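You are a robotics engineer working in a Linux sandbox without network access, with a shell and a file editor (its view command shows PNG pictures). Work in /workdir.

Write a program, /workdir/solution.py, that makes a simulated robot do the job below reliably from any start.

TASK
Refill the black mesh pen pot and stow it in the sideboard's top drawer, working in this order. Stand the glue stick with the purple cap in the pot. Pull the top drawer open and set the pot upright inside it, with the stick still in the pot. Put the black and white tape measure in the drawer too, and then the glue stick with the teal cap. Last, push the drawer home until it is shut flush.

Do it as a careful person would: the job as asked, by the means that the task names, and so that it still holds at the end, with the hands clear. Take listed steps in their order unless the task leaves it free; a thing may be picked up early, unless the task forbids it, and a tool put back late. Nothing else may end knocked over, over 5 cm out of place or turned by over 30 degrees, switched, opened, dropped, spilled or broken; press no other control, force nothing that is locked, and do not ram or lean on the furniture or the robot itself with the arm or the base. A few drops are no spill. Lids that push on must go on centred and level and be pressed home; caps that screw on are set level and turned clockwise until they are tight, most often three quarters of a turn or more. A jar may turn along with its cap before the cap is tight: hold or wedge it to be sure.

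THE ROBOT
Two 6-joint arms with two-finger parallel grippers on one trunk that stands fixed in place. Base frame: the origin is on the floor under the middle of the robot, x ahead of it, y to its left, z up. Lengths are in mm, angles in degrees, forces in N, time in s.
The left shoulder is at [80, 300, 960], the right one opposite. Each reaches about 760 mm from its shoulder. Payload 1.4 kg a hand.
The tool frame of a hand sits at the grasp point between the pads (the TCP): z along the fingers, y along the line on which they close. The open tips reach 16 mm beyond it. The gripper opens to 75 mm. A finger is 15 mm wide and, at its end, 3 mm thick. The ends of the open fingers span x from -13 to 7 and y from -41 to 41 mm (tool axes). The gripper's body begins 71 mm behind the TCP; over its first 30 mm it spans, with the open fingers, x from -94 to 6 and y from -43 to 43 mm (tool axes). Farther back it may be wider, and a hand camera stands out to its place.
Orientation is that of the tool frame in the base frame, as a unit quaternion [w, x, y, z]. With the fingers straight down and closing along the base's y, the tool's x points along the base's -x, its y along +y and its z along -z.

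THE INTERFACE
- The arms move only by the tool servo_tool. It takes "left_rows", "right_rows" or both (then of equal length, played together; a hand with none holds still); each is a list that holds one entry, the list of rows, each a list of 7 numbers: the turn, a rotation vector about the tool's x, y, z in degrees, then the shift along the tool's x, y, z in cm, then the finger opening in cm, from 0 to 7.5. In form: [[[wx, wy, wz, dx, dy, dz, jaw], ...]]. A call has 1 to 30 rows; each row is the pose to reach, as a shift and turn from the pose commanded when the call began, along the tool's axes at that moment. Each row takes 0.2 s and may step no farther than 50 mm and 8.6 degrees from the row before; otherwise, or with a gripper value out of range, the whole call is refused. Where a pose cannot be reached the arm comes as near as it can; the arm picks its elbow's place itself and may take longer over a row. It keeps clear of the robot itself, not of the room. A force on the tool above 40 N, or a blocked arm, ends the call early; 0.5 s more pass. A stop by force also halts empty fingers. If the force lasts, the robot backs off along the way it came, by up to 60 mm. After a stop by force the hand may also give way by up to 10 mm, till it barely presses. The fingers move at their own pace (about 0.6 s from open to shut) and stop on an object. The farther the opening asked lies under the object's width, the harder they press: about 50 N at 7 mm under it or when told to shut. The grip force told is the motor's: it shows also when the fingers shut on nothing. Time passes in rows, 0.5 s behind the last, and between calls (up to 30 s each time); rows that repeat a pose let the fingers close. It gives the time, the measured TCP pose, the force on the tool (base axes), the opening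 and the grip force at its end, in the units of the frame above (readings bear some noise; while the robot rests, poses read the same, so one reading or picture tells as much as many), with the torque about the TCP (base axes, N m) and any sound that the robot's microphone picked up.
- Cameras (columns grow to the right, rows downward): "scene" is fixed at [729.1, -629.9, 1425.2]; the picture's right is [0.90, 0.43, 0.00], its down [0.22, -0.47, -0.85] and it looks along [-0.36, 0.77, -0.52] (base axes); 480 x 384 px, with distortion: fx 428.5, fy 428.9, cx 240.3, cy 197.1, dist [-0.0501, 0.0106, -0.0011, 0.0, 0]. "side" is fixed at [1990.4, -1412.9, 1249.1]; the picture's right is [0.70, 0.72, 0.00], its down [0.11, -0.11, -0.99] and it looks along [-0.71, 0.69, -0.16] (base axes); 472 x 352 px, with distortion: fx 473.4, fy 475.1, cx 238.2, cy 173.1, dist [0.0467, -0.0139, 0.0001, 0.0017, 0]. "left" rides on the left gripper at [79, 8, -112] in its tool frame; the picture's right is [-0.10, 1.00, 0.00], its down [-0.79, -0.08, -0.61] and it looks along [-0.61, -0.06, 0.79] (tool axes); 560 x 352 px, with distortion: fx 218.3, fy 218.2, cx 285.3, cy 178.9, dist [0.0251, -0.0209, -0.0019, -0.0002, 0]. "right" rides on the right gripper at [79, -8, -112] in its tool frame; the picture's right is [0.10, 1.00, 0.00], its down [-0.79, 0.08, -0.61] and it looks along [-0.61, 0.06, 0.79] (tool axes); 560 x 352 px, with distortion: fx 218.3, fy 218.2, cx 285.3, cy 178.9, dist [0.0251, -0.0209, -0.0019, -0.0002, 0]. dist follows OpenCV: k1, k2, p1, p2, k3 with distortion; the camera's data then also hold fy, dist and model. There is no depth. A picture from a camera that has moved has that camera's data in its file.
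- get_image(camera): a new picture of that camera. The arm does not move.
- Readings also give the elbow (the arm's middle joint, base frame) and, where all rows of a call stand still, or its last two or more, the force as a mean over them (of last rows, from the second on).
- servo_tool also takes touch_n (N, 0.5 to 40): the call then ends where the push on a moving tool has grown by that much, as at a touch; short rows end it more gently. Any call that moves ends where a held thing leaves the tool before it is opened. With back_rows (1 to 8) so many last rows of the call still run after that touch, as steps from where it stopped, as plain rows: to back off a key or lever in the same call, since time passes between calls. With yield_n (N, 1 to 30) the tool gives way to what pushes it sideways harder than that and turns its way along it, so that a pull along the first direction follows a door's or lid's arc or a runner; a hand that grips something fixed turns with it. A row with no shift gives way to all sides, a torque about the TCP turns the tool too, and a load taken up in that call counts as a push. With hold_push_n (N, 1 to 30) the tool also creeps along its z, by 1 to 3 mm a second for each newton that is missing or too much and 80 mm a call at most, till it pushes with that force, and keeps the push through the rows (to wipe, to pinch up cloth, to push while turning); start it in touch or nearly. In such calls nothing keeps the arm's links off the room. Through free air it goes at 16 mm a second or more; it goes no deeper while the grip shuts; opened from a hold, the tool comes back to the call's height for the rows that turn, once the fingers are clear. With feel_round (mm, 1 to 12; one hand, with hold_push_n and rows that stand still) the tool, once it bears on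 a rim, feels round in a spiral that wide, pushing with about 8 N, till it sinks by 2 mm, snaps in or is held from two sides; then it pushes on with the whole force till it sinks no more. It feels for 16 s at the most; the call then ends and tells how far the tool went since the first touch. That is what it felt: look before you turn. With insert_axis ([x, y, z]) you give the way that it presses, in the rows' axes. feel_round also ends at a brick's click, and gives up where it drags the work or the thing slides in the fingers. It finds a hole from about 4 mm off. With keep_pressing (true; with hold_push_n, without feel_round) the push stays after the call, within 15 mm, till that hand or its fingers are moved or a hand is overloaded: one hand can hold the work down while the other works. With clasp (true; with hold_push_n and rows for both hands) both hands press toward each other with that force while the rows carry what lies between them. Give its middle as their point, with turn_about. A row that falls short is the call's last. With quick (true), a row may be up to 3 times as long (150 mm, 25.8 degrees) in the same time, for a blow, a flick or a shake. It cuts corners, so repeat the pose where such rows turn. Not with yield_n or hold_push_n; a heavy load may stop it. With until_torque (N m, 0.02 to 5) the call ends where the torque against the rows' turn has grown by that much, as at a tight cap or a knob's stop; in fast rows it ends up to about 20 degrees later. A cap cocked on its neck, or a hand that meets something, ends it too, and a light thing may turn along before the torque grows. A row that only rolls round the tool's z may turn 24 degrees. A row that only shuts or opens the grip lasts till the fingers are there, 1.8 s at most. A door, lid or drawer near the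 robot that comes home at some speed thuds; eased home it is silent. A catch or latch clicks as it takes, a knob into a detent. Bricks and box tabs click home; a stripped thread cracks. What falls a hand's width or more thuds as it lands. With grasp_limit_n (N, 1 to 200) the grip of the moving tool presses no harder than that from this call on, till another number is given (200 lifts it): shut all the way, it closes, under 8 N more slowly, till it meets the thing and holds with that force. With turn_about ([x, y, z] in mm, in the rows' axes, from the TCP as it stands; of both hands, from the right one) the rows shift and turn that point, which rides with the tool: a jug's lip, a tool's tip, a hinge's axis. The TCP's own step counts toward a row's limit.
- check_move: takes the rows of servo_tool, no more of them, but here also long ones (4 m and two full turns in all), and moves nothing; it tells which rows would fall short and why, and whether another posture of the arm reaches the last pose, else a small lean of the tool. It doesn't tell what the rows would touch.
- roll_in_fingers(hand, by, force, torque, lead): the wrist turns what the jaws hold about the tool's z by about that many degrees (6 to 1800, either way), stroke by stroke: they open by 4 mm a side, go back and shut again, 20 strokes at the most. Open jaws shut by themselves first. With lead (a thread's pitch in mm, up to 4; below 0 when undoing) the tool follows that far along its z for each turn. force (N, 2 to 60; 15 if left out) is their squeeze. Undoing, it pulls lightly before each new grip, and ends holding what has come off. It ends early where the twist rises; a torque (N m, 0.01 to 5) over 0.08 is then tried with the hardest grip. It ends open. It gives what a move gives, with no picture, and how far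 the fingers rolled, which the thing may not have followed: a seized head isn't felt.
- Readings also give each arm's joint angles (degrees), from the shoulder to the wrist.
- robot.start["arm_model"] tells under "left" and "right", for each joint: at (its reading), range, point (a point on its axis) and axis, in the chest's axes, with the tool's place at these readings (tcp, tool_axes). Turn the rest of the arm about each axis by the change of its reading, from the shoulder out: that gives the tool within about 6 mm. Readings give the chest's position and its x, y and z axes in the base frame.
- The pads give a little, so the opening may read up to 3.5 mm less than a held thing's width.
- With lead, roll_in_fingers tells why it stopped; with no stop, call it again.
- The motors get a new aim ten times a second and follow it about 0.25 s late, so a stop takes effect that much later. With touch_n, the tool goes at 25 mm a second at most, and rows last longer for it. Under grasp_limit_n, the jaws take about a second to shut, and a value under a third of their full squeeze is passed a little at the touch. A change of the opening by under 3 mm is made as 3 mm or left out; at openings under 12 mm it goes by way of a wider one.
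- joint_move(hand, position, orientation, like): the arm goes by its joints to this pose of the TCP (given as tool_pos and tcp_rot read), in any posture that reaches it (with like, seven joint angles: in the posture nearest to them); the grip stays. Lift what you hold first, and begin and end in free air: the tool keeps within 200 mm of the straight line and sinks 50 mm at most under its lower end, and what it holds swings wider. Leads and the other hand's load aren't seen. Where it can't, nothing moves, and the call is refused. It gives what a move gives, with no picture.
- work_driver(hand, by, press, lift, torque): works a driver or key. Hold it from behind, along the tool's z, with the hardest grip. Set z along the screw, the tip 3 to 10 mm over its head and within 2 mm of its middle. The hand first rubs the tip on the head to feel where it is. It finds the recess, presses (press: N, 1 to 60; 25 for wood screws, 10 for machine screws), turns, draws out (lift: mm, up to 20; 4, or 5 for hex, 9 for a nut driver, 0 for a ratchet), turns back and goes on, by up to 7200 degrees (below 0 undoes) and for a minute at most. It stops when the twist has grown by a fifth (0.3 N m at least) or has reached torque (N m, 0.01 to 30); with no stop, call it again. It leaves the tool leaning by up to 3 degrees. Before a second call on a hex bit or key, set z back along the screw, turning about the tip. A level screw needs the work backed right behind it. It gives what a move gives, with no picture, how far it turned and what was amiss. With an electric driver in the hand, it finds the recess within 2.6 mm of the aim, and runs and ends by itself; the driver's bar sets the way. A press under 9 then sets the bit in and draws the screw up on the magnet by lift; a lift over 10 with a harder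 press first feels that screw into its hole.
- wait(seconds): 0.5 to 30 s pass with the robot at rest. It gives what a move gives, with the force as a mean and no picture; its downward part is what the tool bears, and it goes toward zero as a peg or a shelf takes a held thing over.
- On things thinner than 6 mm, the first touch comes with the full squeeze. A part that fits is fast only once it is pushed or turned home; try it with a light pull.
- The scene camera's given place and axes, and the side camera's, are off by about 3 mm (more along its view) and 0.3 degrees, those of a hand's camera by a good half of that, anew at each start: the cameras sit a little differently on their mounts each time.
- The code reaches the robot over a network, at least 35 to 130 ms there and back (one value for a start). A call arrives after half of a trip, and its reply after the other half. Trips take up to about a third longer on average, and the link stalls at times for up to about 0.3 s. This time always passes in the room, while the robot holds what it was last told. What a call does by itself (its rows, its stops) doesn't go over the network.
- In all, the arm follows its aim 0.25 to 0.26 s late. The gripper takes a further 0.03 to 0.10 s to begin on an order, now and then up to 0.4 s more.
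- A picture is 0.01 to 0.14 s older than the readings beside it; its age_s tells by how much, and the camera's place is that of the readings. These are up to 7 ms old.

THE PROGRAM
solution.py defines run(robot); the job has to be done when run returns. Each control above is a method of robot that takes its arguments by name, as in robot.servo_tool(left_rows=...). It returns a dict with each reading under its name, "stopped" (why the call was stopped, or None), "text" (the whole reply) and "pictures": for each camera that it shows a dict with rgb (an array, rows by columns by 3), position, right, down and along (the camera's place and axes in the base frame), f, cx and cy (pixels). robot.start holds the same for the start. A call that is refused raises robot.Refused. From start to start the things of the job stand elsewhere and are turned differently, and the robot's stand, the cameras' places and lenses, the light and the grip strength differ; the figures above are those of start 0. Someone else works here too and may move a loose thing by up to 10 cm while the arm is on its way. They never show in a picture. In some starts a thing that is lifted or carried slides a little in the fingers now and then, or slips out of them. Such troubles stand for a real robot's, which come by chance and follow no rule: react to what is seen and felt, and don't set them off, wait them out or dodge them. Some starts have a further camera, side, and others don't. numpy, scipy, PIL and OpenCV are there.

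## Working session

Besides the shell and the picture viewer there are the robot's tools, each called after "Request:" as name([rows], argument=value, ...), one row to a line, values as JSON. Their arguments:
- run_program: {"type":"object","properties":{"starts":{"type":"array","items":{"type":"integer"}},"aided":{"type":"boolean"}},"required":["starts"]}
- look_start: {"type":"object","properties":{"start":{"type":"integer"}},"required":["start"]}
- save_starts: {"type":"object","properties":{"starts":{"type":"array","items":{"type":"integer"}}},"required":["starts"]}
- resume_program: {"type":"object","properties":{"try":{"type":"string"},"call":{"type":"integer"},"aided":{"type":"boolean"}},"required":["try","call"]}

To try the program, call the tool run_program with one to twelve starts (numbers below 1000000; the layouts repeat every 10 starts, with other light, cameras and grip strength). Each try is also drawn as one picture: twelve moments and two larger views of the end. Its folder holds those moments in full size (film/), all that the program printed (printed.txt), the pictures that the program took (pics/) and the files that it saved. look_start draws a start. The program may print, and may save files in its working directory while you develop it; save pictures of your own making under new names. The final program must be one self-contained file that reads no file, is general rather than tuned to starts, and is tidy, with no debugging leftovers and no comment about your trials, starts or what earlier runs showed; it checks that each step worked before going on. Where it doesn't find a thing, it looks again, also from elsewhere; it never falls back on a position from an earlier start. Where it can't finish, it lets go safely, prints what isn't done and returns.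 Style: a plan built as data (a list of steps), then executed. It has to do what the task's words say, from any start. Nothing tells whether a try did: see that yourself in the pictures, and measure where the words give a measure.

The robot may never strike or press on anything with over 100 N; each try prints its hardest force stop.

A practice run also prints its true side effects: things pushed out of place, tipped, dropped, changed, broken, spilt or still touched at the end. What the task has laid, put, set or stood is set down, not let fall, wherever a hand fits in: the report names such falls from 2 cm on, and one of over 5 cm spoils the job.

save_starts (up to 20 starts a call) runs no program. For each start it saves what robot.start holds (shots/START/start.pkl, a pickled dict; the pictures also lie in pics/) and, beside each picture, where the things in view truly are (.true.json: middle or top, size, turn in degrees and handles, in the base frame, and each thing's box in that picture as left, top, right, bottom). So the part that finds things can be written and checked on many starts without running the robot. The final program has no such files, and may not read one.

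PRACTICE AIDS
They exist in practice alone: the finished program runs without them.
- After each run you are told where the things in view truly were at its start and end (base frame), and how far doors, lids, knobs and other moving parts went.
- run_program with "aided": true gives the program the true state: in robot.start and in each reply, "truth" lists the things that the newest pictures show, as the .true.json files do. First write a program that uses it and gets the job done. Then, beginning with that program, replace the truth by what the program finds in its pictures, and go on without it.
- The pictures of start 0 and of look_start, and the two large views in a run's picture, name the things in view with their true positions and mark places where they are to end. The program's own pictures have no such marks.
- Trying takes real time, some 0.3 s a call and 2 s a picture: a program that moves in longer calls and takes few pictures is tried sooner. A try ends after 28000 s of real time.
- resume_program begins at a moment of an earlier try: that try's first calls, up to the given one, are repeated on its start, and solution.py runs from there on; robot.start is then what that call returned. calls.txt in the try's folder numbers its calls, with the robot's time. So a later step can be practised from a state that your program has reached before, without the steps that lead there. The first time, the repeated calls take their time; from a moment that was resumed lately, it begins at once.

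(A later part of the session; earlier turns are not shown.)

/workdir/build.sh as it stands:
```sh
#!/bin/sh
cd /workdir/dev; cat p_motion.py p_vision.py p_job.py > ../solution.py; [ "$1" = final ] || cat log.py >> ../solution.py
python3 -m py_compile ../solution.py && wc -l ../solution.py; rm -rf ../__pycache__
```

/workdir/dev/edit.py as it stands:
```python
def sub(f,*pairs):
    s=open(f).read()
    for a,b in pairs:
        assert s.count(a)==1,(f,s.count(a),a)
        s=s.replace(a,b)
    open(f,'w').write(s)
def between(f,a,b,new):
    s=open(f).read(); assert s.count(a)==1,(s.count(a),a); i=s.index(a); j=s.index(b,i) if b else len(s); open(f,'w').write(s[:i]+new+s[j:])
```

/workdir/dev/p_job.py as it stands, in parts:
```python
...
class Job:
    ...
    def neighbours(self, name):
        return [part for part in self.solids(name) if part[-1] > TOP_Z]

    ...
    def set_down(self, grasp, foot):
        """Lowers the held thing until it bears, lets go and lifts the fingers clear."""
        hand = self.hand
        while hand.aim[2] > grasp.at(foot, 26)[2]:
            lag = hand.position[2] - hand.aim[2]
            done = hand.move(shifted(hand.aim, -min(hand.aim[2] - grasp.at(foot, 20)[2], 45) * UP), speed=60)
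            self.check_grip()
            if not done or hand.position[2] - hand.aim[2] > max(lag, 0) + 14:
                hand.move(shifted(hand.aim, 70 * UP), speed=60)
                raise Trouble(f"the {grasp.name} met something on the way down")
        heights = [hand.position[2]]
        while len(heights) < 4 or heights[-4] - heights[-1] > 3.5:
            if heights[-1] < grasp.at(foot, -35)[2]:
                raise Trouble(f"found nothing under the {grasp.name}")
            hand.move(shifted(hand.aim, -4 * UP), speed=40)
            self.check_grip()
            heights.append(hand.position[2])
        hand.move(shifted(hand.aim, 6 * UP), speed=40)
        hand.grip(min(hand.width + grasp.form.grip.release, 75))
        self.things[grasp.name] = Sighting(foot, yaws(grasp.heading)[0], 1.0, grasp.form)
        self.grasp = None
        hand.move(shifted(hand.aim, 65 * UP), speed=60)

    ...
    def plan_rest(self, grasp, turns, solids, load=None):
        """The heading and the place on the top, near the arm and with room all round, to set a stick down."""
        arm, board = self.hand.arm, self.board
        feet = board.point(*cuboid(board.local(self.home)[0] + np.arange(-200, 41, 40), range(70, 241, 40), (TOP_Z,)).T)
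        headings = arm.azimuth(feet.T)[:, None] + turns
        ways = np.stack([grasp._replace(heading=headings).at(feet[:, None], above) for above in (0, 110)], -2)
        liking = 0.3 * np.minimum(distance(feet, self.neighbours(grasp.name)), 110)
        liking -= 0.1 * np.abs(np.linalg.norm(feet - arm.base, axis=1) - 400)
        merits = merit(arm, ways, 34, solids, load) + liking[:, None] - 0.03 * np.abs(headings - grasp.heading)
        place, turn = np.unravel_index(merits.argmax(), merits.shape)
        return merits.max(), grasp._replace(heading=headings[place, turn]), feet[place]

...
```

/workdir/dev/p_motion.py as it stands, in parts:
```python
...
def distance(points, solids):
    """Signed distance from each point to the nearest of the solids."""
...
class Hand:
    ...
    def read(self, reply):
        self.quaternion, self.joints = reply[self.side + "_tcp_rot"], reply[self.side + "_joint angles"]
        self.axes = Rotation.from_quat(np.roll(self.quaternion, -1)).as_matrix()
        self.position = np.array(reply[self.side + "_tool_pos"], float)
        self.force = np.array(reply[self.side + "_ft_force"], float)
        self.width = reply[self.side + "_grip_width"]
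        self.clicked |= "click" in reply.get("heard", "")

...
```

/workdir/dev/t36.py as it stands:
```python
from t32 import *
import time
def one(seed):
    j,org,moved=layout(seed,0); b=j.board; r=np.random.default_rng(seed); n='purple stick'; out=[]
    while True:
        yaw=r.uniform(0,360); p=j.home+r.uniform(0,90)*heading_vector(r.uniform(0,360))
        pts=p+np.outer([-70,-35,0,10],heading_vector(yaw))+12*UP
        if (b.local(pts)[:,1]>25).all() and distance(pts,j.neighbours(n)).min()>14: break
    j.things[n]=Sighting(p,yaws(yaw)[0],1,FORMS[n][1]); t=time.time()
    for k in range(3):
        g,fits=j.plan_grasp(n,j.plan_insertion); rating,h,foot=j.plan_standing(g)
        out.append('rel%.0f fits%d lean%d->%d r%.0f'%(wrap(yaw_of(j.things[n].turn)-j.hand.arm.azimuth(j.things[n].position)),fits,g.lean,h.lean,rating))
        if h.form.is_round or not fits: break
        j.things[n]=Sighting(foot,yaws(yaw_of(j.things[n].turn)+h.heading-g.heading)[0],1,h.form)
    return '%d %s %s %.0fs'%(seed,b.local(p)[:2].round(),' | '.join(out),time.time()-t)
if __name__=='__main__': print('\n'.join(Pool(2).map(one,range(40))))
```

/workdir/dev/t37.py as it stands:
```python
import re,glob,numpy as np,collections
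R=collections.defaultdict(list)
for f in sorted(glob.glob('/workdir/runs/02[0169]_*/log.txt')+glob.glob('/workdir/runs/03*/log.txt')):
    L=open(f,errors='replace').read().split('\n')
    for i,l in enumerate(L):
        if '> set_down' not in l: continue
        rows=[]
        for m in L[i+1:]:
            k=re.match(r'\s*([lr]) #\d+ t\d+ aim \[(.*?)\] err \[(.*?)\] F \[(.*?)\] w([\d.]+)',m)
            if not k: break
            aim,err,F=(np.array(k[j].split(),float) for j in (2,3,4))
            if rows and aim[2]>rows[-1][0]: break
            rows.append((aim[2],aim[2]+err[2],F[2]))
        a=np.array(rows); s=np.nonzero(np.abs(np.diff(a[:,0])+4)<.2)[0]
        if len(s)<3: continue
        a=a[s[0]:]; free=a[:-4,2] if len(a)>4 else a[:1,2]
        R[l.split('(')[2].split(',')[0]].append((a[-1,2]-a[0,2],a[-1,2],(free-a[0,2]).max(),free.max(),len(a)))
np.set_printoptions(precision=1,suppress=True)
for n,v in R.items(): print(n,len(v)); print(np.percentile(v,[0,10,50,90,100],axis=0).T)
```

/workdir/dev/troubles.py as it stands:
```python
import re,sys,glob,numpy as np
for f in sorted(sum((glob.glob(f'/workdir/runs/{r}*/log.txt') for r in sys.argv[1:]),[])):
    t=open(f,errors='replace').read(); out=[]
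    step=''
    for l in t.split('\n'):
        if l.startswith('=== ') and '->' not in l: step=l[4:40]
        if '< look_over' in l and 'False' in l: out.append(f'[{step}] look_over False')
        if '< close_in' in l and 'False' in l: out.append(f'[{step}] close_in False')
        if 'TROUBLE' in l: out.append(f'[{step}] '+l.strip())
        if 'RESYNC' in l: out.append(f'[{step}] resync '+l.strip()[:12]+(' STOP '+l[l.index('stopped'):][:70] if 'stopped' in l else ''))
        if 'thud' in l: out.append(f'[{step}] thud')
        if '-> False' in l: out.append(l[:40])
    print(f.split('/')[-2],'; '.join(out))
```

```bash
cd /workdir && python3 - <<'EOF'
s=open('dev/t37.py').read()
s=s.replace("        a=np.array(rows); s=","        if len(rows)<3: continue\n        a=np.array(rows); s=")
s=s.replace("free.max(),len(a))","free.max(),len(a),a[-1,1]-a[-1,0]-(a[0,1]-a[0,0]),(a[:max(len(a)-4,1),1]-a[:max(len(a)-4,1),0]).max()-(a[0,1]-a[0,0]))")
open('dev/t37.py','w').write(s)
EOF
python3 dev/t37.py
```

```text
purple stick 46
[[ 1.2  2.2  4.7  7.5 26.2]
 [ 2.9  3.6  5.7  8.6 29.6]
 [ 0.   0.   0.9  1.8  9.8]
 [ 0.4  1.4  2.   2.7 13.2]
 [ 7.   9.  10.  11.  14. ]
 [ 7.8  8.5 10.5 16.7 28.3]
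 [ 0.   0.   0.4  6.9 20.1]]
pot 37
[[ 0.4  1.7  2.8  4.1  4.9]
 [ 1.   1.9  3.6  4.3  5.6]
 [ 0.   0.   0.6  1.9  3. ]
 [ 0.5  1.   1.4  1.9  3.3]
 [ 7.   8.   8.   9.   9. ]
 [ 6.5  7.2  9.9 11.8 12.5]
 [ 0.   0.   0.6  1.6  3.7]]
tape 36
[[ 1.8  2.7  4.   6.7  9.7]
 [ 1.7  2.6  4.   7.   9.7]
 [ 0.   0.   0.8  2.5  3.1]
 [-0.2  0.3  0.9  1.9  2.6]
 [ 6.   7.   8.   9.  10. ]
 [ 6.5  8.5  9.7 11.4 13.1]
 [ 0.   0.   0.3  1.1  1.3]]
teal stick 35
[[ 3.2  4.2  5.4  8.6 10.4]
 [ 4.7  5.8  7.7 10.4 12.5]
 [ 0.   0.   0.7  1.5  2.2]
 [ 1.7  1.9  2.7  3.6  4.3]
 [ 9.   9.   9.  10.  11. ]
 [ 8.3  8.6  9.6 11.8 15.1]
 [ 0.   0.   0.3  0.7  3.2]]
```

```bash
cd /workdir && grep -a "sponge" runs/031_start146/log.txt | cut -c1-200 | head -3; for r in runs/02[0169]_* runs/03*; do grep -a -m3 "spot (sponge" $r/log.txt | grep -c True; done | sort | uniq -c
```

```text
> seek (bottle,sponge,pot,purple stick,teal stick,tape)
 < spot (sponge,.,[6.3 645.6 800.0 10.5 649.8 800.0]) True S([378.4 406.1 800.6] yaw135 tilt0 q1.00) raw S([378.4 406.1 800.6] yaw135 tilt1 q1.00) droop [0.0 0.0 0.0]
     45 1
```

```bash
cd /workdir/dev && cat > e55.py <<'EOF'
from edit import *
sub('p_job.py',
("""        liking = 0.3 * np.minimum(distance(feet, self.neighbours(grasp.name)), 110)
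        liking -= 0.1 * np.abs(np.linalg.norm(feet - arm.base, axis=1) - 400)
""","""        room, reach = distance(feet, self.neighbours(grasp.name)), np.linalg.norm(feet - arm.base, axis=1)
        liking = 0.3 * np.minimum(room, 110) - 200 * (room < 35) - 0.1 * np.abs(reach - 400)
"""),
("""        while len(heights) < 4 or heights[-4] - heights[-1] > 3.5:
""","""        while len(heights) < 4 or heights[-4] - heights[-1] > 3.5 and hand.force[2] < 12:
"""))
EOF
python3 e55.py; OMP_NUM_THREADS=1 python3 t36.py | grep -v fits0 | grep -c "r[0-9][0-9]* [0-9]*s"; cd ..; ./build.sh
```

```text
32
1466 ../solution.py
```

Request:
run_program(starts=[160,162,164,165,166,167,168,169,157,159], aided=true)

```text
start 160: the program ran to its end; ended at 326 s after 181 calls; force stops 0; side effects: none; picture: runs/032_start160/film.png
truly, at the start (base frame, mm): glue stick middle [565.0, 477.0, 848.0], turned -44.0 degrees; pen pot middle [601.0, 255.0, 849.0], turned 120.0 degrees; top craft sideboard drawer middle [675.0, 180.0, 630.0], slid to 0.0 (shut 0.0, open 308.0); tape measure middle [322.0, 447.0, 833.0], turned -5.0 degrees; glue stick middle [466.0, 487.0, 848.0], turned 131.0 degrees; sponge middle [445.0, 332.0, 816.0]; spray bottle middle [629.0, 516.0, 935.0], turned -45.0 degrees; hot glue stick middle [706.0, 185.0, 818.0], slid to 0.0 (shut 0.0, open 29.0); plywood gift tag middle [714.0, 389.0, 801.0], turned -49.0 degrees; spray bottle trigger middle [603.0, 542.0, 1025.0], turned to -0.0 degrees (shut 0.0, open 20.0); glue gun switch middle [729.0, 159.0, 838.0], slid to 0.0 (shut 0.0, open 10.0); cordless glue gun middle [733.0, 101.0, 818.0], turned -45.0 degrees; glue gun trigger middle [722.0, 114.0, 818.0], slid to -0.0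 (shut 0.0, open 10.0); silicone glue mat middle [728.0, 106.0, 801.0], turned -135.0 degrees; plywood gift tag middle [806.0, 297.0, 801.0], turned -135.0 degrees
truly, at the end (base frame, mm): glue stick middle [737.0, 131.0, 628.0], turned -160.0 degrees; pen pot middle [735.0, 127.0, 624.0], turned 54.0 degrees; top craft sideboard drawer middle [675.0, 180.0, 630.0], slid to -0.0 (shut 0.0, open 308.0); tape measure middle [672.0, 206.0, 609.0], turned -64.0 degrees; glue stick middle [610.0, 185.0, 624.0], turned 80.0 degrees; sponge middle [445.0, 332.0, 816.0]; spray bottle trigger middle [603.0, 542.0, 1025.0], turned to -0.0 degrees (shut 0.0, open 20.0); spray bottle middle [629.0, 516.0, 935.0], turned -45.0 degrees
truly, parts that move: top craft sideboard drawer slides from 0 (shut) to 308 (open) mm: 0 at the start, 0 to 262.7 on the way, -0 at the end; hot glue stick slides from 0 (shut) to 29 (open) mm: 0 at the start, 0 to 0 on the way, 0 at the end; spray bottle trigger turns from 0 (shut) to 20 (open) degrees: -0 at the start, -0 to -0 on the way, -0 at the end; glue gun switch slides from 0 (shut) to 10 (open) mm: 0 at the start, 0 to 0 on the way, 0 at the end; glue gun trigger slides from 0 (shut) to 10 (open) mm: -0 at the start, -0 to -0 on the way, -0 at the end; middle craft sideboard drawer slides from 0 (shut) to 308 (open) mm: 0 at the start, 0 to 0 on the way, 0 at the end; craft scale tare button slides from 0 (shut) to 2 (open) mm: -0 at the start, -0 to -0 on the way, -0 at the end; left craft sideboard door turns from 0 (shut) to 108 (open) degrees: 0 at the start, 0 to 0 on the way, 0 at the end

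start 162: the program ran to its end; ended at 314 s after 180 calls; force stops 0; side effects: none; picture: runs/032_start162/film.png
truly, at the start (base frame, mm): glue stick middle [554.0, 366.0, 848.0], turned 100.0 degrees; pen pot middle [485.0, 286.0, 849.0], turned -142.0 degrees; top craft sideboard drawer middle [604.0, 250.0, 630.0], slid to 0.0 (shut 0.0, open 308.0); tape measure middle [362.0, 511.0, 833.0], turned 62.0 degrees; glue stick middle [342.0, 582.0, 848.0], turned -118.0 degrees; sponge middle [375.0, 403.0, 816.0]; spray bottle trigger middle [533.0, 613.0, 1025.0], turned to -0.0 degrees (shut 0.0, open 20.0); spray bottle middle [559.0, 587.0, 935.0], turned -45.0 degrees; tip of the white bud sprig middle [383.0, -719.0, 726.0], turned to -0.0 degrees (shut 0.0, open 30.0)
truly, at the end (base frame, mm): glue stick middle [654.0, 176.0, 628.0], turned 9.0 degrees; pen pot middle [655.0, 171.0, 624.0], turned 167.0 degrees; top craft sideboard drawer middle [604.0, 250.0, 630.0], slid to -0.0 (shut 0.0, open 308.0); tape measure middle [614.0, 270.0, 609.0], turned -12.0 degrees; glue stick middle [522.0, 264.0, 624.0], turned 179.0 degrees; sponge middle [375.0, 403.0, 816.0]; spray bottle trigger middle [533.0, 613.0, 1025.0], turned to -0.0 degrees (shut 0.0, open 20.0); spray bottle middle [559.0, 587.0, 935.0], turned -45.0 degrees
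truly, parts that move: top craft sideboard drawer slides from 0 (shut) to 308 (open) mm: 0 at the start, 0 to 258.3 on the way, -0 at the end; spray bottle trigger turns from 0 (shut) to 20 (open) degrees: -0 at the start, -0 to -0 on the way, -0 at the end; tip of the white bud sprig turns from 0 (shut) to 30 (open) degrees: -0 at the start, -0 to -0 on the way, -0 at the end; glue gun trigger slides from 0 (shut) to 10 (open) mm: -0 at the start, -0 to -0 on the way, -0 at the end; glue gun switch slides from 0 (shut) to 10 (open) mm: 0 at the start, 0 to 0 on the way, 0 at the end; hot glue stick slides from 0 (shut) to 29 (open) mm: 0 at the start, 0 to 0 on the way, 0 at the end; craft scale tare button slides from 0 (shut) to 2 (open) mm: -0 at the start, -0 to -0 on the way, -0 at the end; middle craft sideboard drawer slides from 0 (shut) to 308 (open) mm: 0 at the start, 0 to 0 on the way, 0 at the end

start 164: the program ran to its end; ended at 317 s after 185 calls; force stops 0; side effects: none; picture: runs/032_start164/film.png
truly, at the start (base frame, mm): glue stick middle [636.0, 395.0, 848.0], turned -59.0 degrees; pen pot middle [531.0, 166.0, 849.0], turned -38.0 degrees; top craft sideboard drawer middle [675.0, 180.0, 630.0], slid to 0.0 (shut 0.0, open 308.0); tape measure middle [373.0, 480.0, 833.0], turned 158.0 degrees; glue stick middle [521.0, 411.0, 848.0], turned 175.0 degrees; sponge middle [445.0, 332.0, 816.0]; spray bottle trigger middle [603.0, 542.0, 1025.0], turned to -0.0 degrees (shut 0.0, open 20.0); spray bottle middle [629.0, 516.0, 935.0], turned -45.0 degrees
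truly, at the end (base frame, mm): glue stick middle [745.0, 115.0, 628.0], turned 175.0 degrees; pen pot middle [741.0, 107.0, 624.0], turned -107.0 degrees; top craft sideboard drawer middle [675.0, 180.0, 630.0], slid to -0.0 (shut 0.0, open 308.0); tape measure middle [684.0, 203.0, 609.0], turned 113.0 degrees; glue stick middle [622.0, 200.0, 624.0], turned 137.0 degrees; sponge middle [445.0, 332.0, 816.0]; spray bottle trigger middle [603.0, 542.0, 1025.0], turned to -0.0 degrees (shut 0.0, open 20.0); spray bottle middle [629.0, 516.0, 935.0], turned -45.0 degrees
truly, parts that move: top craft sideboard drawer slides from 0 (shut) to 308 (open) mm: 0 at the start, 0 to 264.2 on the way, -0 at the end; spray bottle trigger turns from 0 (shut) to 20 (open) degrees: -0 at the start, -0 to -0 on the way, -0 at the end; glue gun trigger slides from 0 (shut) to 10 (open) mm: -0 at the start, -0 to -0 on the way, -0 at the end; hot glue stick slides from 0 (shut) to 29 (open) mm: 0 at the start, 0 to 0 on the way, 0 at the end; glue gun switch slides from 0 (shut) to 10 (open) mm: 0 at the start, 0 to 0 on the way, 0 at the end; middle craft sideboard drawer slides from 0 (shut) to 308 (open) mm: 0 at the start, 0 to 0 on the way, 0 at the end; left craft sideboard door turns from 0 (shut) to 108 (open) degrees: 0 at the start, 0 to 0 on the way, 0 at the end

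start 165: the program ran to its end; ended at 311 s after 181 calls; force stops 0; side effects: none; picture: runs/032_start165/film.png
truly, at the start (base frame, mm): glue stick middle [482.0, 421.0, 848.0], turned -102.0 degrees; pen pot middle [527.0, 244.0, 849.0], turned -132.0 degrees; top craft sideboard drawer middle [639.0, 215.0, 630.0], slid to 0.0 (shut 0.0, open 308.0); tape measure middle [396.0, 527.0, 833.0], turned 91.0 degrees; glue stick middle [525.0, 371.0, 848.0], turned 1.0 degrees; sponge middle [410.0, 368.0, 816.0]; spray bottle trigger middle [568.0, 577.0, 1025.0], turned to -0.0 degrees (shut 0.0, open 20.0); spray bottle middle [594.0, 552.0, 935.0], turned -45.0 degrees
truly, at the end (base frame, mm): glue stick middle [690.0, 129.0, 628.0], turned -66.0 degrees; pen pot middle [692.0, 134.0, 624.0], turned -132.0 degrees; top craft sideboard drawer middle [639.0, 215.0, 630.0], slid to -0.0 (shut 0.0, open 308.0); tape measure middle [632.0, 214.0, 609.0], turned -62.0 degrees; glue stick middle [569.0, 217.0, 624.0], turned -47.0 degrees; sponge middle [410.0, 368.0, 816.0]; spray bottle trigger middle [568.0, 577.0, 1025.0], turned to -0.0 degrees (shut 0.0, open 20.0); spray bottle middle [594.0, 552.0, 935.0], turned -45.0 degrees
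truly, parts that move: top craft sideboard drawer slides from 0 (shut) to 308 (open) mm: 0 at the start, 0 to 244.1 on the way, -0 at the end; spray bottle trigger turns from 0 (shut) to 20 (open) degrees: -0 at the start, -0 to -0 on the way, -0 at the end; glue gun trigger slides from 0 (shut) to 10 (open) mm: -0 at the start, -0 to -0 on the way, -0 at the end; hot glue stick slides from 0 (shut) to 29 (open) mm: 0 at the start, 0 to 0 on the way, 0 at the end; glue gun switch slides from 0 (shut) to 10 (open) mm: 0 at the start, 0 to 0 on the way, 0 at the end; middle craft sideboard drawer slides from 0 (shut) to 308 (open) mm: 0 at the start, 0 to 0 on the way, 0 at the end; craft scale tare button slides from 0 (shut) to 2 (open) mm: -0 at the start, -0 to -0 on the way, -0 at the end

start 166: the program ran to its end; ended at 311 s after 174 calls; force stops 0; side effects: none; picture: runs/032_start166/film.png
truly, at the start (base frame, mm): glue stick middle [418.0, 499.0, 848.0], turned 66.0 degrees; pen pot middle [469.0, 291.0, 849.0], turned -142.0 degrees; top craft sideboard drawer middle [604.0, 250.0, 630.0], slid to 0.0 (shut 0.0, open 308.0); tape measure middle [210.0, 543.0, 833.0], turned -162.0 degrees; glue stick middle [377.0, 573.0, 848.0], turned -82.0 degrees; sponge middle [375.0, 403.0, 816.0]; spray bottle trigger middle [533.0, 613.0, 1025.0], turned to -0.0 degrees (shut 0.0, open 20.0); spray bottle middle [559.0, 587.0, 935.0], turned -45.0 degrees
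truly, at the end (base frame, mm): glue stick middle [660.0, 181.0, 628.0], turned 13.0 degrees; pen pot middle [656.0, 171.0, 624.0], turned 146.0 degrees; top craft sideboard drawer middle [604.0, 250.0, 630.0], slid to -0.0 (shut 0.0, open 308.0); tape measure middle [616.0, 261.0, 609.0], turned 117.0 degrees; glue stick middle [555.0, 258.0, 624.0], turned -144.0 degrees; sponge middle [375.0, 403.0, 816.0]; spray bottle trigger middle [533.0, 613.0, 1025.0], turned to -0.0 degrees (shut 0.0, open 20.0); spray bottle middle [559.0, 587.0, 935.0], turned -45.0 degrees; plywood gift tag middle [643.0, 460.0, 801.0], turned -49.0 degrees
truly, parts that move: top craft sideboard drawer slides from 0 (shut) to 308 (open) mm: 0 at the start, 0 to 260.3 on the way, -0 at the end; spray bottle trigger turns from 0 (shut) to 20 (open) degrees: -0 at the start, -0 to -0 on the way, -0 at the end; glue gun trigger slides from 0 (shut) to 10 (open) mm: -0 at the start, -0 to -0 on the way, -0 at the end; glue gun switch slides from 0 (shut) to 10 (open) mm: 0 at the start, 0 to 0 on the way, 0 at the end; hot glue stick slides from 0 (shut) to 29 (open) mm: 0 at the start, 0 to 0 on the way, 0 at the end; craft scale tare button slides from 0 (shut) to 2 (open) mm: -0 at the start, -0 to -0 on the way, -0 at the end; middle craft sideboard drawer slides from 0 (shut) to 308 (open) mm: 0 at the start, 0 to 0 on the way, 0 at the end; left craft sideboard door turns from 0 (shut) to 108 (open) degrees: 0 at the start, 0 to 0 on the way, 0 at the end

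start 167: the program ran to its end; ended at 340 s after 195 calls; force stops 0; side effects: none; picture: runs/032_start167/film.png
truly, at the start (base frame, mm): glue stick middle [528.0, 493.0, 848.0], turned -143.0 degrees; pen pot middle [602.0, 397.0, 849.0], turned -37.0 degrees; top craft sideboard drawer middle [675.0, 250.0, 630.0], slid to 0.0 (shut 0.0, open 308.0); tape measure middle [274.0, 526.0, 833.0], turned -75.0 degrees; glue stick middle [411.0, 554.0, 848.0], turned 87.0 degrees; sponge middle [445.0, 403.0, 816.0]; spray bottle trigger middle [603.0, 613.0, 1025.0], turned to -0.0 degrees (shut 0.0, open 20.0); spray bottle middle [629.0, 587.0, 935.0], turned -45.0 degrees
truly, at the end (base frame, mm): glue stick middle [738.0, 170.0, 628.0], turned 116.0 degrees; pen pot middle [735.0, 171.0, 624.0], turned -145.0 degrees; top craft sideboard drawer middle [675.0, 250.0, 630.0], slid to -0.0 (shut 0.0, open 308.0); tape measure middle [678.0, 269.0, 609.0], turned 122.0 degrees; glue stick middle [622.0, 264.0, 624.0], turned 33.0 degrees; sponge middle [445.0, 403.0, 816.0]; spray bottle trigger middle [603.0, 613.0, 1025.0], turned to -0.0 degrees (shut 0.0, open 20.0); spray bottle middle [629.0, 587.0, 935.0], turned -45.0 degrees
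truly, parts that move: top craft sideboard drawer slides from 0 (shut) to 308 (open) mm: 0 at the start, 0 to 265.5 on the way, -0 at the end; spray bottle trigger turns from 0 (shut) to 20 (open) degrees: -0 at the start, -0 to -0 on the way, -0 at the end; glue gun trigger slides from 0 (shut) to 10 (open) mm: -0 at the start, -0 to -0 on the way, -0 at the end; hot glue stick slides from 0 (shut) to 29 (open) mm: 0 at the start, 0 to 0 on the way, 0 at the end; glue gun switch slides from 0 (shut) to 10 (open) mm: 0 at the start, 0 to 0 on the way, 0 at the end; middle craft sideboard drawer slides from 0 (shut) to 308 (open) mm: 0 at the start, 0 to 0 on the way, 0 at the end; craft scale tare button slides from 0 (shut) to 2 (open) mm: -0 at the start, -0 to -0 on the way, -0 at the end; left craft sideboard door turns from 0 (shut) to 108 (open) degrees: 0 at the start, 0 to 0 on the way, 0 at the end

start 168: the program ran to its end; ended at 339 s after 199 calls; force stops 0; side effects: none; picture: runs/032_start168/film.png
truly, at the start (base frame, mm): glue stick middle [450.0, 302.0, 848.0], turned 121.0 degrees; pen pot middle [542.0, 224.0, 849.0], turned 46.0 degrees; top craft sideboard drawer middle [639.0, 215.0, 630.0], slid to 0.0 (shut 0.0, open 308.0); tape measure middle [230.0, 545.0, 833.0], turned -92.0 degrees; glue stick middle [363.0, 474.0, 848.0], turned 101.0 degrees; sponge middle [410.0, 368.0, 816.0]; spray bottle trigger middle [568.0, 577.0, 1025.0], turned to -0.0 degrees (shut 0.0, open 20.0); spray bottle middle [594.0, 552.0, 935.0], turned -45.0 degrees
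truly, at the end (base frame, mm): glue stick middle [686.0, 156.0, 628.0], turned -83.0 degrees; pen pot middle [706.0, 143.0, 624.0], turned 57.0 degrees; top craft sideboard drawer middle [639.0, 215.0, 630.0], slid to -0.0 (shut 0.0, open 308.0); tape measure middle [649.0, 234.0, 609.0], turned 122.0 degrees; glue stick middle [573.0, 236.0, 624.0], turned 43.0 degrees; sponge middle [410.0, 368.0, 816.0]; spray bottle trigger middle [568.0, 577.0, 1025.0], turned to -0.0 degrees (shut 0.0, open 20.0); spray bottle middle [594.0, 552.0, 935.0], turned -45.0 degrees
truly, parts that move: top craft sideboard drawer slides from 0 (shut) to 308 (open) mm: 0 at the start, 0 to 259.2 on the way, -0 at the end; spray bottle trigger turns from 0 (shut) to 20 (open) degrees: -0 at the start, -0 to -0 on the way, -0 at the end; glue gun trigger slides from 0 (shut) to 10 (open) mm: -0 at the start, -0 to -0 on the way, -0 at the end; hot glue stick slides from 0 (shut) to 29 (open) mm: 0 at the start, 0 to 0 on the way, 0 at the end; glue gun switch slides from 0 (shut) to 10 (open) mm: 0 at the start, 0 to 0 on the way, 0 at the end; middle craft sideboard drawer slides from 0 (shut) to 308 (open) mm: 0 at the start, 0 to 0 on the way, 0 at the end; left craft sideboard door turns from 0 (shut) to 108 (open) degrees: 0 at the start, 0 to 0 on the way, 0 at the end
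set the pot in the drawer: the pot slipped out of the fingers

start 169: the program ran to its end; ended at 322 s after 184 calls; force stops 0; side effects: none; picture: runs/032_start169/film.png
truly, at the start (base frame, mm): glue stick middle [440.0, 457.0, 848.0], turned -62.0 degrees; pen pot middle [563.0, 206.0, 849.0], turned 41.0 degrees; top craft sideboard drawer middle [675.0, 180.0, 630.0], slid to 0.0 (shut 0.0, open 308.0); tape measure middle [277.0, 507.0, 833.0], turned 55.0 degrees; glue stick middle [366.0, 469.0, 848.0], turned -103.0 degrees; sponge middle [445.0, 332.0, 816.0]; spray bottle trigger middle [603.0, 542.0, 1025.0], turned to -0.0 degrees (shut 0.0, open 20.0)
truly, at the end (base frame, mm): glue stick middle [742.0, 116.0, 628.0], turned -155.0 degrees; pen pot middle [740.0, 112.0, 624.0], turned -29.0 degrees; top craft sideboard drawer middle [675.0, 180.0, 630.0], slid to -0.0 (shut 0.0, open 308.0); tape measure middle [677.0, 191.0, 609.0], turned -63.0 degrees; glue stick middle [602.0, 197.0, 624.0], turned -155.0 degrees; sponge middle [445.0, 332.0, 816.0]; spray bottle trigger middle [603.0, 542.0, 1025.0], turned to -0.0 degrees (shut 0.0, open 20.0); spray bottle middle [629.0, 516.0, 935.0], turned -45.0 degrees
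truly, parts that move: top craft sideboard drawer slides from 0 (shut) to 308 (open) mm: 0 at the start, 0 to 247 on the way, -0 at the end; spray bottle trigger turns from 0 (shut) to 20 (open) degrees: -0 at the start, -0 to -0 on the way, -0 at the end; glue gun trigger slides from 0 (shut) to 10 (open) mm: -0 at the start, -0 to -0 on the way, -0 at the end; hot glue stick slides from 0 (shut) to 29 (open) mm: 0 at the start, 0 to 0 on the way, 0 at the end; glue gun switch slides from 0 (shut) to 10 (open) mm: 0 at the start, 0 to 0 on the way, 0 at the end; middle craft sideboard drawer slides from 0 (shut) to 308 (open) mm: 0 at the start, 0 to 0 on the way, 0 at the end; left craft sideboard door turns from 0 (shut) to 108 (open) degrees: 0 at the start, 0 to 0 on the way, 0 at the end

start 157: the program ran to its end; ended at 358 s after 211 calls; force stops 0; side effects: none; picture: runs/032_start157/film.png
truly, at the start (base frame, mm): glue stick middle [528.0, 493.0, 848.0], turned -143.0 degrees; pen pot middle [602.0, 397.0, 849.0], turned -37.0 degrees; top craft sideboard drawer middle [675.0, 250.0, 630.0], slid to 0.0 (shut 0.0, open 308.0); tape measure middle [274.0, 526.0, 833.0], turned -75.0 degrees; glue stick middle [411.0, 554.0, 848.0], turned 87.0 degrees; sponge middle [445.0, 403.0, 816.0]; spray bottle trigger middle [603.0, 613.0, 1025.0], turned to -0.0 degrees (shut 0.0, open 20.0); spray bottle middle [629.0, 587.0, 935.0], turned -45.0 degrees
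truly, at the end (base frame, mm): glue stick middle [738.0, 173.0, 628.0], turned 144.0 degrees; pen pot middle [729.0, 174.0, 624.0], turned -110.0 degrees; top craft sideboard drawer middle [675.0, 250.0, 630.0], slid to -0.0 (shut 0.0, open 308.0); tape measure middle [673.0, 278.0, 609.0], turned 121.0 degrees; glue stick middle [615.0, 268.0, 624.0], turned 32.0 degrees; sponge middle [445.0, 403.0, 816.0]; spray bottle trigger middle [603.0, 613.0, 1025.0], turned to -0.0 degrees (shut 0.0, open 20.0); spray bottle middle [629.0, 587.0, 935.0], turned -45.0 degrees
truly, parts that move: top craft sideboard drawer slides from 0 (shut) to 308 (open) mm: 0 at the start, 0 to 273.6 on the way, -0 at the end; spray bottle trigger turns from 0 (shut) to 20 (open) degrees: -0 at the start, -0 to -0 on the way, -0 at the end; glue gun trigger slides from 0 (shut) to 10 (open) mm: -0 at the start, -0 to -0 on the way, -0 at the end; hot glue stick slides from 0 (shut) to 29 (open) mm: 0 at the start, 0 to 0 on the way, 0 at the end; glue gun switch slides from 0 (shut) to 10 (open) mm: 0 at the start, 0 to 0 on the way, 0 at the end; middle craft sideboard drawer slides from 0 (shut) to 308 (open) mm: 0 at the start, 0 to 0 on the way, 0 at the end; craft scale tare button slides from 0 (shut) to 2 (open) mm: -0 at the start, -0 to -0 on the way, -0 at the end; left craft sideboard door turns from 0 (shut) to 108 (open) degrees: 0 at the start, 0 to 0 on the way, 0 at the end

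start 159: the program ran to its end; ended at 305 s after 174 calls; force stops 0; side effects: none; picture: runs/032_start159/film.png
truly, at the start (base frame, mm): glue stick middle [440.0, 457.0, 848.0], turned -62.0 degrees; pen pot middle [563.0, 206.0, 849.0], turned 41.0 degrees; top craft sideboard drawer middle [675.0, 180.0, 630.0], slid to 0.0 (shut 0.0, open 308.0); tape measure middle [277.0, 507.0, 833.0], turned 55.0 degrees; glue stick middle [366.0, 469.0, 848.0], turned -103.0 degrees; sponge middle [445.0, 332.0, 816.0]; spray bottle trigger middle [603.0, 542.0, 1025.0], turned to -0.0 degrees (shut 0.0, open 20.0)
truly, at the end (base frame, mm): glue stick middle [732.0, 110.0, 628.0], turned -112.0 degrees; pen pot middle [733.0, 103.0, 624.0], turned 12.0 degrees; top craft sideboard drawer middle [675.0, 180.0, 630.0], slid to -0.0 (shut 0.0, open 308.0); tape measure middle [687.0, 193.0, 609.0], turned -64.0 degrees; glue stick middle [611.0, 201.0, 624.0], turned -156.0 degrees; sponge middle [445.0, 332.0, 816.0]; spray bottle trigger middle [603.0, 542.0, 1025.0], turned to -0.0 degrees (shut 0.0, open 20.0); spray bottle middle [629.0, 516.0, 935.0], turned -45.0 degrees
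truly, parts that move: top craft sideboard drawer slides from 0 (shut) to 308 (open) mm: 0 at the start, 0 to 265.7 on the way, -0 at the end; spray bottle trigger turns from 0 (shut) to 20 (open) degrees: -0 at the start, -0 to -0 on the way, -0 at the end; glue gun trigger slides from 0 (shut) to 10 (open) mm: -0 at the start, -0 to -0 on the way, -0 at the end; hot glue stick slides from 0 (shut) to 29 (open) mm: 0 at the start, 0 to 0 on the way, 0 at the end; glue gun switch slides from 0 (shut) to 10 (open) mm: 0 at the start, 0 to 0 on the way, 0 at the end; middle craft sideboard drawer slides from 0 (shut) to 308 (open) mm: 0 at the start, 0 to 0 on the way, 0 at the end; craft scale tare button slides from 0 (shut) to 2 (open) mm: -0 at the start, -0 to -0 on the way, -0 at the end; left craft sideboard door turns from 0 (shut) to 108 (open) degrees: 0 at the start, 0 to 0 on the way, 0 at the end
```

```bash
cd /workdir; python3 dev/troubles.py 032; grep -a CLAMP runs/032*/log.txt | cut -c1-200; grep -a -B12 -A10 "TROUBLE the pot" runs/032_start168/log.txt | cut -c1-230; grep -a -v "   T " runs/032_start157/log.txt | awk '/=== stow \(pot/{f=1} f{print}' | head -60 | cut -c1-200
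```

```text
032_start157 [stow (tape,(10,180))] close_in False
032_start159 
032_start160 
032_start162 
032_start164 
032_start165 
032_start166 
032_start167 
032_start168 [fill_pot (purple stick)] close_in False; [stow (pot,(100,135))] resync l #92 t143 a STOP stopped in row 7 (left hand): the held thing left the tool; the comman; [stow (pot,(100,135))] !! TROUBLE the pot slipped out of the fingers
032_start169 
  snap 22 left
     T glue stick [552.0, 222.0, 852.0] tilt 0 z [804.0, 901.0]
     T pen pot [542.0, 224.0, 849.0] tilt 0 z [800.0, 898.0]
     T tape measure [230.0, 545.0, 833.0] tilt 1 z [800.0, 867.0]
     T glue stick [363.0, 474.0, 848.0] tilt 0 z [800.0, 897.0]
  < spot (pot,.,[520.7 205.2 800.0 520.7 210.2 800.0],0.4,form) True S([541.0 226.2 790.8] yaw160 tilt0 q0.48) raw S([543.2 225.5 791.0] yaw160 tilt1 q0.48) droop [0.2 -4.5 -0.2]
 < close_in  True 
 l #89 t139 aim [546.3 265.7 875.3 -8.7 25.0 0.0] err [0.8 1.3 7.6] F [0.6 1.4 1.6] w4.6  
 l #90 t141 aim [546.3 265.7 905.3 -8.7 25.0 0.0] err [-6.2 1.4 -10.3] F [-1.6 0.2 -3.5] w4.6   H[glu [2.0 -36.7 34.0]/3] H[pen [13.1 -39.4 32.6]/3]
 joint_move
 l #92 t143 aim [516.3 267.8 1005.3 -8.7 25.0 0.0] err [1.9 1.8 -20.5] F [2.9 -0.8 1.4] w0.0  stopped in row 7 (left hand): the held thing left the tool; the commanded pose is now the measured one RESYNC
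 l #93 t145 aim [518.3 269.3 984.7 -8.8 24.4 -0.1] err [-0.1 0.2 0.0] F [0.9 0.4 0.2] w0.0  
 !! TROUBLE the pot slipped out of the fingers
=== stow (pot,(100,135))
> pick (pot,.)
 > seek (pot)
  > travel (left,[270.0 390.0 1040.0 20.0 20.0 0.0])
   l #94 t148 aim [270.0 390.0 1040.0 20.0 20.0 0.0] err [1.8 1.5 1.7] F [2.9 2.4 2.4] w0.0  
  > travel (right,[270.0 -390.0 1040.0 -20.0 20.0 0.0])
  snap 23 scene
     T glue stick [483.0, 321.0, 852.0] tilt 0 z [804.0, 901.0]
     T pen pot [502.0, 307.0, 849.0] tilt 0 z [800.0, 898.0]
     T tape measure [230.0, 545.0, 833.0] tilt 1 z [800.0, 867.0]
=== stow (pot,(100,135))
> pick (pot,.)
 < plan_grasp (pot,.) ((pot,form,20.4,30,42,91),True) 
 > travel (left,[546.3 423.5 950.5 20.4 30.0 0.0])
  l #76 t124 aim [546.3 423.5 950.5 20.4 30.0 0.0] err [-0.9 -1.8 1.6] F [-5.4 -0.9 -1.4] w27.8  
 > look_over (pot)
  snap 18 left
  < spot (pot,.,[462.0 259.4 800.0 462.0 264.4 800.0]) True S([603.6 402.5 801.5] yaw-167 tilt0 q0.80) raw S([603.7 401.6 801.7] yaw-167 tilt0 q0.80) droop [-0.1 3.3 0.2]
  < spot (teal stick,.,[276.0 414.5 800.0 276.0 419.5 800.0]) False S([416.0 554.5 800.0] yaw-99 tilt0 q0.89) raw S([446.0 564.5 812.0] yaw-164 tilt0 q0.24) droop [-0.1 3.3 0.2]
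  < spot (tape,.,[141.8 385.2 800.0 141.8 390.2 800.0]) False S([281.8 525.2 799.9] yaw102 tilt0 q0.67) raw None droop [-0.1 3.3 0.2]
  < spot_stick_in_pot (.) True [10.9 3.1 0.0] raw S([626.1 406.1 806.4] yaw-0 tilt7 q0.64)
 < look_over  True 
 < plan_grasp (pot,.) ((pot,form,30.7,30,42,91),True) 
 > close_in ((pot,form,30.7,30,42,91))
  > travel (left,[582.2 438.6 942.5 30.7 30.0 0.0])
   l #78 t127 aim [582.2 438.6 942.5 30.7 30.0 0.0] err [0.9 -0.2 4.0] F [-7.3 -1.1 -1.9] w27.8  
  l #79 t129 aim [582.2 438.6 930.5 30.7 30.0 0.0] err [0.0 -0.5 2.7] F [1.8 0.0 1.4] w27.8  
  l #80 t130 aim [582.2 439.2 927.8 30.7 30.0 0.0] err [0.7 -0.7 2.8] F [1.8 0.4 2.5] w27.8  
  snap 19 left
  < spot (pot,.,[583.6 382.5 800.0 583.6 387.5 800.0],0.4,form) True S([604.3 402.6 802.8] yaw-160 tilt0 q0.61) raw S([604.5 400.9 803.3] yaw-160 tilt1 q0.61) droop [-0.6 3.1 0.4]
  l #82 t132 aim [582.8 438.8 893.8 30.7 30.0 0.0] err [-0.0 -0.7 1.3] F [3.0 1.0 0.9] w27.8  
  snap 20 left
  < spot (pot,.,[584.3 382.6 800.0 584.3 387.6 800.0],0.4,form) True S([606.0 402.4 802.0] yaw-166 tilt0 q0.56) raw S([605.8 402.5 801.9] yaw-166 tilt0 q0.56) droop [-0.6 3.1 0.4]
 < close_in  True 
 l #84 t134 aim [582.8 438.8 893.8 30.7 30.0 0.0] err [-0.0 -0.9 1.2] F [4.3 1.0 1.7] w5.3  
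 l #85 t136 aim [582.8 438.8 923.8 30.7 30.0 0.0] err [-5.1 -2.1 -7.2] F [-5.9 -2.4 -3.2] w5.1   H[glu [13.7 -33.3 40.9]/1] H[pen [21.0 -38.7 40.3]/1]
 l #86 t139 aim [529.7 424.7 1023.8 30.7 30.0 0.0] err [-1.8 -0.6 -16.1] F [0.3 0.0 -3.6] w5.1   H[glu [13.6 -32.5 40.6]/2] H[pen [20.9 -37.9 40.1]/2]
> travel (left,[521.8 44.1 931.0 -49.6 30.0 0.0])
 l #87 t144 aim [521.8 44.1 931.0 -49.6 30.0 0.0] err [-1.9 3.9 -3.5] F [-7.5 4.5 -2.8] w5.1   H[glu [15.7 -27.4 39.7]/1] H[pen [22.9 -32.8 40.3]/1]
l #88 t146 aim [557.4 2.2 791.0 -49.6 30.0 0.0] err [-6.3 4.0 -3.5] F [-6.7 4.3 0.1] w5.1   H[glu [17.1 -25.9 40.3]/2] H[pen [25.0 -31.5 39.5]/2]
l #89 t149 aim [557.4 2.2 736.0 -49.6 30.0 0.0] err [-2.7 1.6 2.3] F [0.7 -0.2 0.7] w5.1   H[glu [18.2 -26.3 39.5]/1] H[pen [24.8 -31.7 39.2]/1]
l #90 t150 aim [560.1 0.5 733.7 -49.6 30.0 0.0] err [-5.9 3.8 -4.5] F [-6.3 4.4 0.0] w5.1   H[glu [17.2 -26.1 40.0]/2] H[pen [25.1 -31.7 39.0]/2]
l #91 t151 aim [561.4 -0.3 736.4 -49.6 30.0 0.0] err [-4.1 2.7 -1.6] F [-6.9 3.3 0.4] w5.1   H[glu [17.2 -26.4 39.5]/1] H[pen [25.0 -31.2 39.7]/1]
> set_down ((pot,form,-49.6,30,39.0,95.0),[527.7 -23.1 576.0])
 l #92 t153 aim [561.4 -0.3 691.4 -49.6 30.0 0.0] err [-5.7 3.6 -2.1] F [-4.5 2.1 1.0] w5.1   H[glu [17.4 -26.4 40.0]/2] H[pen [24.7 -31.2 39.4]/2]
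 l #93 t154 aim [561.4 -0.3 687.4 -49.6 30.0 0.0] err [-5.6 3.2 -1.8] F [-6.7 4.6 0.8] w5.1   H[glu [17.4 -26.2 39.2]/2] H[pen [25.2 -31.0 39.5]/2]
 l #94 t155 aim [561.4 -0.3 683.4 -49.6 30.0 0.0] err [-6.1 3.4 -2.3] F [-5.8 3.6 0.8] w5.1   H[glu [17.8 -25.4 39.5]/2] H[pen [25.0 -31.6 39.0]/2]
 l #95 t156 aim [561.4 -0.3 679.4 -49.6 30.0 0.0] err [-6.2 3.7 -2.6] F [-5.4 2.1 1.1] w5.1   H[glu [17.4 -25.5 39.4]/2] H[pen [25.1 -31.7 39.8]/2]
 l #96 t157 aim [561.4 -0.3 675.4 -49.6 30.0 0.0] err [-5.6 3.4 -2.4] F [-4.6 3.2 0.9] w5.1   H[glu [18.1 -25.7 39.3]/2] H[pen [25.3 -31.9 38.7]/2]
 l #97 t158 aim [561.4 -0.3 671.4 -49.6 30.0 0.0] err [-4.5 2.5 0.4] F [-6.8 4.4 1.8] w5.1   H[glu [17.6 -25.1 39.3]/2] H[pen [24.8 -31.3 38.7]/2]
 l #98 t159 aim [561.4 -0.3 667.4 -49.6 30.0 0.0] err [-2.3 1.0 4.2] F [-5.5 2.5 2.4] w5.1   H[glu [17.6 -25.8 39.0]/1] H[pen [24.7 -31.3 39.5]/1]
 l #99 t160 aim [561.4 -0.3 663.4 -49.6 30.0 0.0] err [-0.2 -0.3 7.7] F [-4.8 3.6 1.9] w5.1   H[glu [17.2 -25.0 38.6]/1] H[pen [24.9 -31.3 38.7]/1]
 l #100 t161 aim [561.4 -0.3 669.4 -49.6 30.0 0.0] err [0.1 -0.1 2.1] F [0.0 0.1 1.1] w5.1   H[glu [17.5 -25.4 38.9]/1] H[pen [25.2 -31.6 39.0]/1]
 l #101 t163 aim [561.4 -0.3 669.4 -49.6 30.0 0.0] err [0.3 -0.4 2.2] F [2.3 -1.0 -0.1] w19.1   H[glu [18.3 -26.9 39.6]/0] H[pen [26.1 -31.7 39.7]/0]
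 l #102 t165 aim [561.4 -0.3 734.4 -49.6 30.0 0.0] err [-2.4 1.7 -9.3] F [7.1 -3.7 -2.6] w19.1  
l #103 t168 aim [521.8 44.1 931.0 -49.6 30.0 0.0] err [-1.1 -0.2 -11.0] F [5.5 -3.0 -0.7] w19.1  
=== stow -> None board ([551.7 137.7 0.0],-44.3,267.9)
=== stowed (pot,(100,135))
> travel (left,[425.7 85.6 900.0 -30.4 5.0 0.0])
 l #104 t170 aim [425.7 85.6 900.0 -30.4 5.0 0.0] err [1.0 0.6 -3.0] F [7.2 -3.9 1.8] w75.0  
snap 21 left
< spot (pot,.,[477.7 -73.1 576.0 477.7 -68.1 576.0],0.4) True S([527.1 -16.6 569.8] yaw163 tilt0 q0.72) raw S([529.8 -24.2 573.1] yaw163 tilt1 q0.72) droop [-1.2 3.9 0.5]
< spot_stick_in_pot (.) True [11.4 -5.8 0.0] raw S([540.5 -23.3 573.5] yaw0 tilt1 q0.98)
=== stowed -> True board ([551.7 137.7 0.0],-44.3,267.9)
=== stow (tape,(10,180))
> pick (tape,.)
 < plan_grasp (tape,.) ((tape,form,101.5,20,0,46),True) 
 > travel (left,[293.2 469.2 949.9 101.5 20.0 0.0])
  l #106 t177 aim [293.2 469.2 949.9 101.5 20.0 0.0] err [-0.8 -2.9 -1.0] F [-1.6 -1.6 -0.8] w72.0  
 > look_over (tape)
```

```bash
cd /workdir && for s in 157 168; do grep -a -B16 "< close_in  False" runs/032_start$s/log.txt | cut -c1-200; echo; done
```

```text
  l #118 t191 aim [267.9 547.2 845.8 105.5 20.0 0.0] err [-2.6 -3.9 -0.1] F [-0.6 -1.8 -0.5] w72.0  
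  l #119 t192 aim [270.5 551.1 845.9 105.5 20.0 0.0] err [-1.3 -2.4 0.6] F [-3.0 -2.5 -0.1] w72.0  
  snap 26 left
     T glue stick [544.0, -21.0, 628.0] tilt 0 z [579.0, 676.0]
     T pen pot [536.0, -19.0, 624.0] tilt 0 z [575.0, 673.0]
     T tape measure [274.0, 526.0, 833.0] tilt 1 z [800.0, 867.0]
     T glue stick [411.0, 554.0, 848.0] tilt 0 z [800.0, 897.0]
  < spot (tape,.,[247.9 527.2 800.0 247.9 532.2 800.0],0.4,form) True S([270.2 536.6 804.0] yaw-74 tilt0 q0.75) raw S([272.3 537.4 803.9] yaw-74 tilt3 q0.75) droop [0.1 -2.0 -0.1]
  l #121 t194 aim [270.2 536.6 850.0 105.5 20.0 0.0] err [-0.5 1.9 -2.6] F [3.1 3.3 -0.5] w72.0  
  l #122 t195 aim [270.7 534.8 852.7 105.5 20.0 0.0] err [-1.3 0.5 -3.1] F [2.2 2.0 -2.0] w72.0  
  snap 27 left
     T glue stick [544.0, -21.0, 628.0] tilt 0 z [579.0, 676.0]
     T pen pot [536.0, -19.0, 624.0] tilt 0 z [575.0, 673.0]
     T tape measure [274.0, 526.0, 833.0] tilt 1 z [800.0, 867.0]
     T glue stick [411.0, 554.0, 848.0] tilt 0 z [800.0, 897.0]
  < spot (tape,.,[250.2 516.6 800.0 250.2 521.6 800.0],0.4,form) True S([268.8 546.1 800.4] yaw111 tilt0 q0.83) raw S([266.0 545.5 800.4] yaw111 tilt3 q0.83) droop [2.3 -1.9 -1.0]
 < close_in  False 

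  l #17 t32 aim [461.9 298.8 868.9 -19.7 25.0 0.0] err [-4.4 1.1 0.6] F [-4.5 0.0 -0.7] w62.0  
  l #18 t33 aim [466.2 297.7 868.3 -19.7 25.0 0.0] err [-3.6 0.5 1.1] F [-3.0 0.7 -0.3] w62.0  
  snap 7 left
     T glue stick [450.0, 302.0, 848.0] tilt 0 z [800.0, 897.0]
     T pen pot [542.0, 224.0, 849.0] tilt 0 z [800.0, 898.0]
     T tape measure [230.0, 545.0, 833.0] tilt 1 z [800.0, 867.0]
     T glue stick [363.0, 474.0, 848.0] tilt 0 z [800.0, 897.0]
  < spot (purple stick,.,[441.9 278.8 800.0 441.9 283.8 800.0],0.4,form) True S([449.4 302.7 795.3] yaw105 tilt0 q0.60) raw S([446.9 302.7 795.8] yaw105 tilt2 q0.60) droop [-0.7 -0.4 0.3]
  l #20 t35 aim [449.4 302.7 881.3 -19.7 25.0 0.0] err [3.1 -2.1 -1.7] F [4.0 0.1 0.2] w62.0  
  l #21 t36 aim [446.4 304.7 883.0 -19.7 25.0 0.0] err [2.8 -1.4 -1.4] F [4.6 -0.2 0.2] w62.0  
  snap 8 left
     T glue stick [450.0, 302.0, 848.0] tilt 0 z [800.0, 897.0]
     T pen pot [542.0, 224.0, 849.0] tilt 0 z [800.0, 898.0]
     T tape measure [230.0, 545.0, 833.0] tilt 1 z [800.0, 867.0]
     T glue stick [363.0, 474.0, 848.0] tilt 0 z [800.0, 897.0]
  < spot (purple stick,.,[429.4 282.7 800.0 429.4 287.7 800.0],0.4,form) True S([460.3 299.5 783.0] yaw177 tilt0 q0.42) raw S([457.8 297.4 782.8] yaw177 tilt2 q0.42) droop [-0.7 -0.4 0.3]
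 < close_in  False 
```

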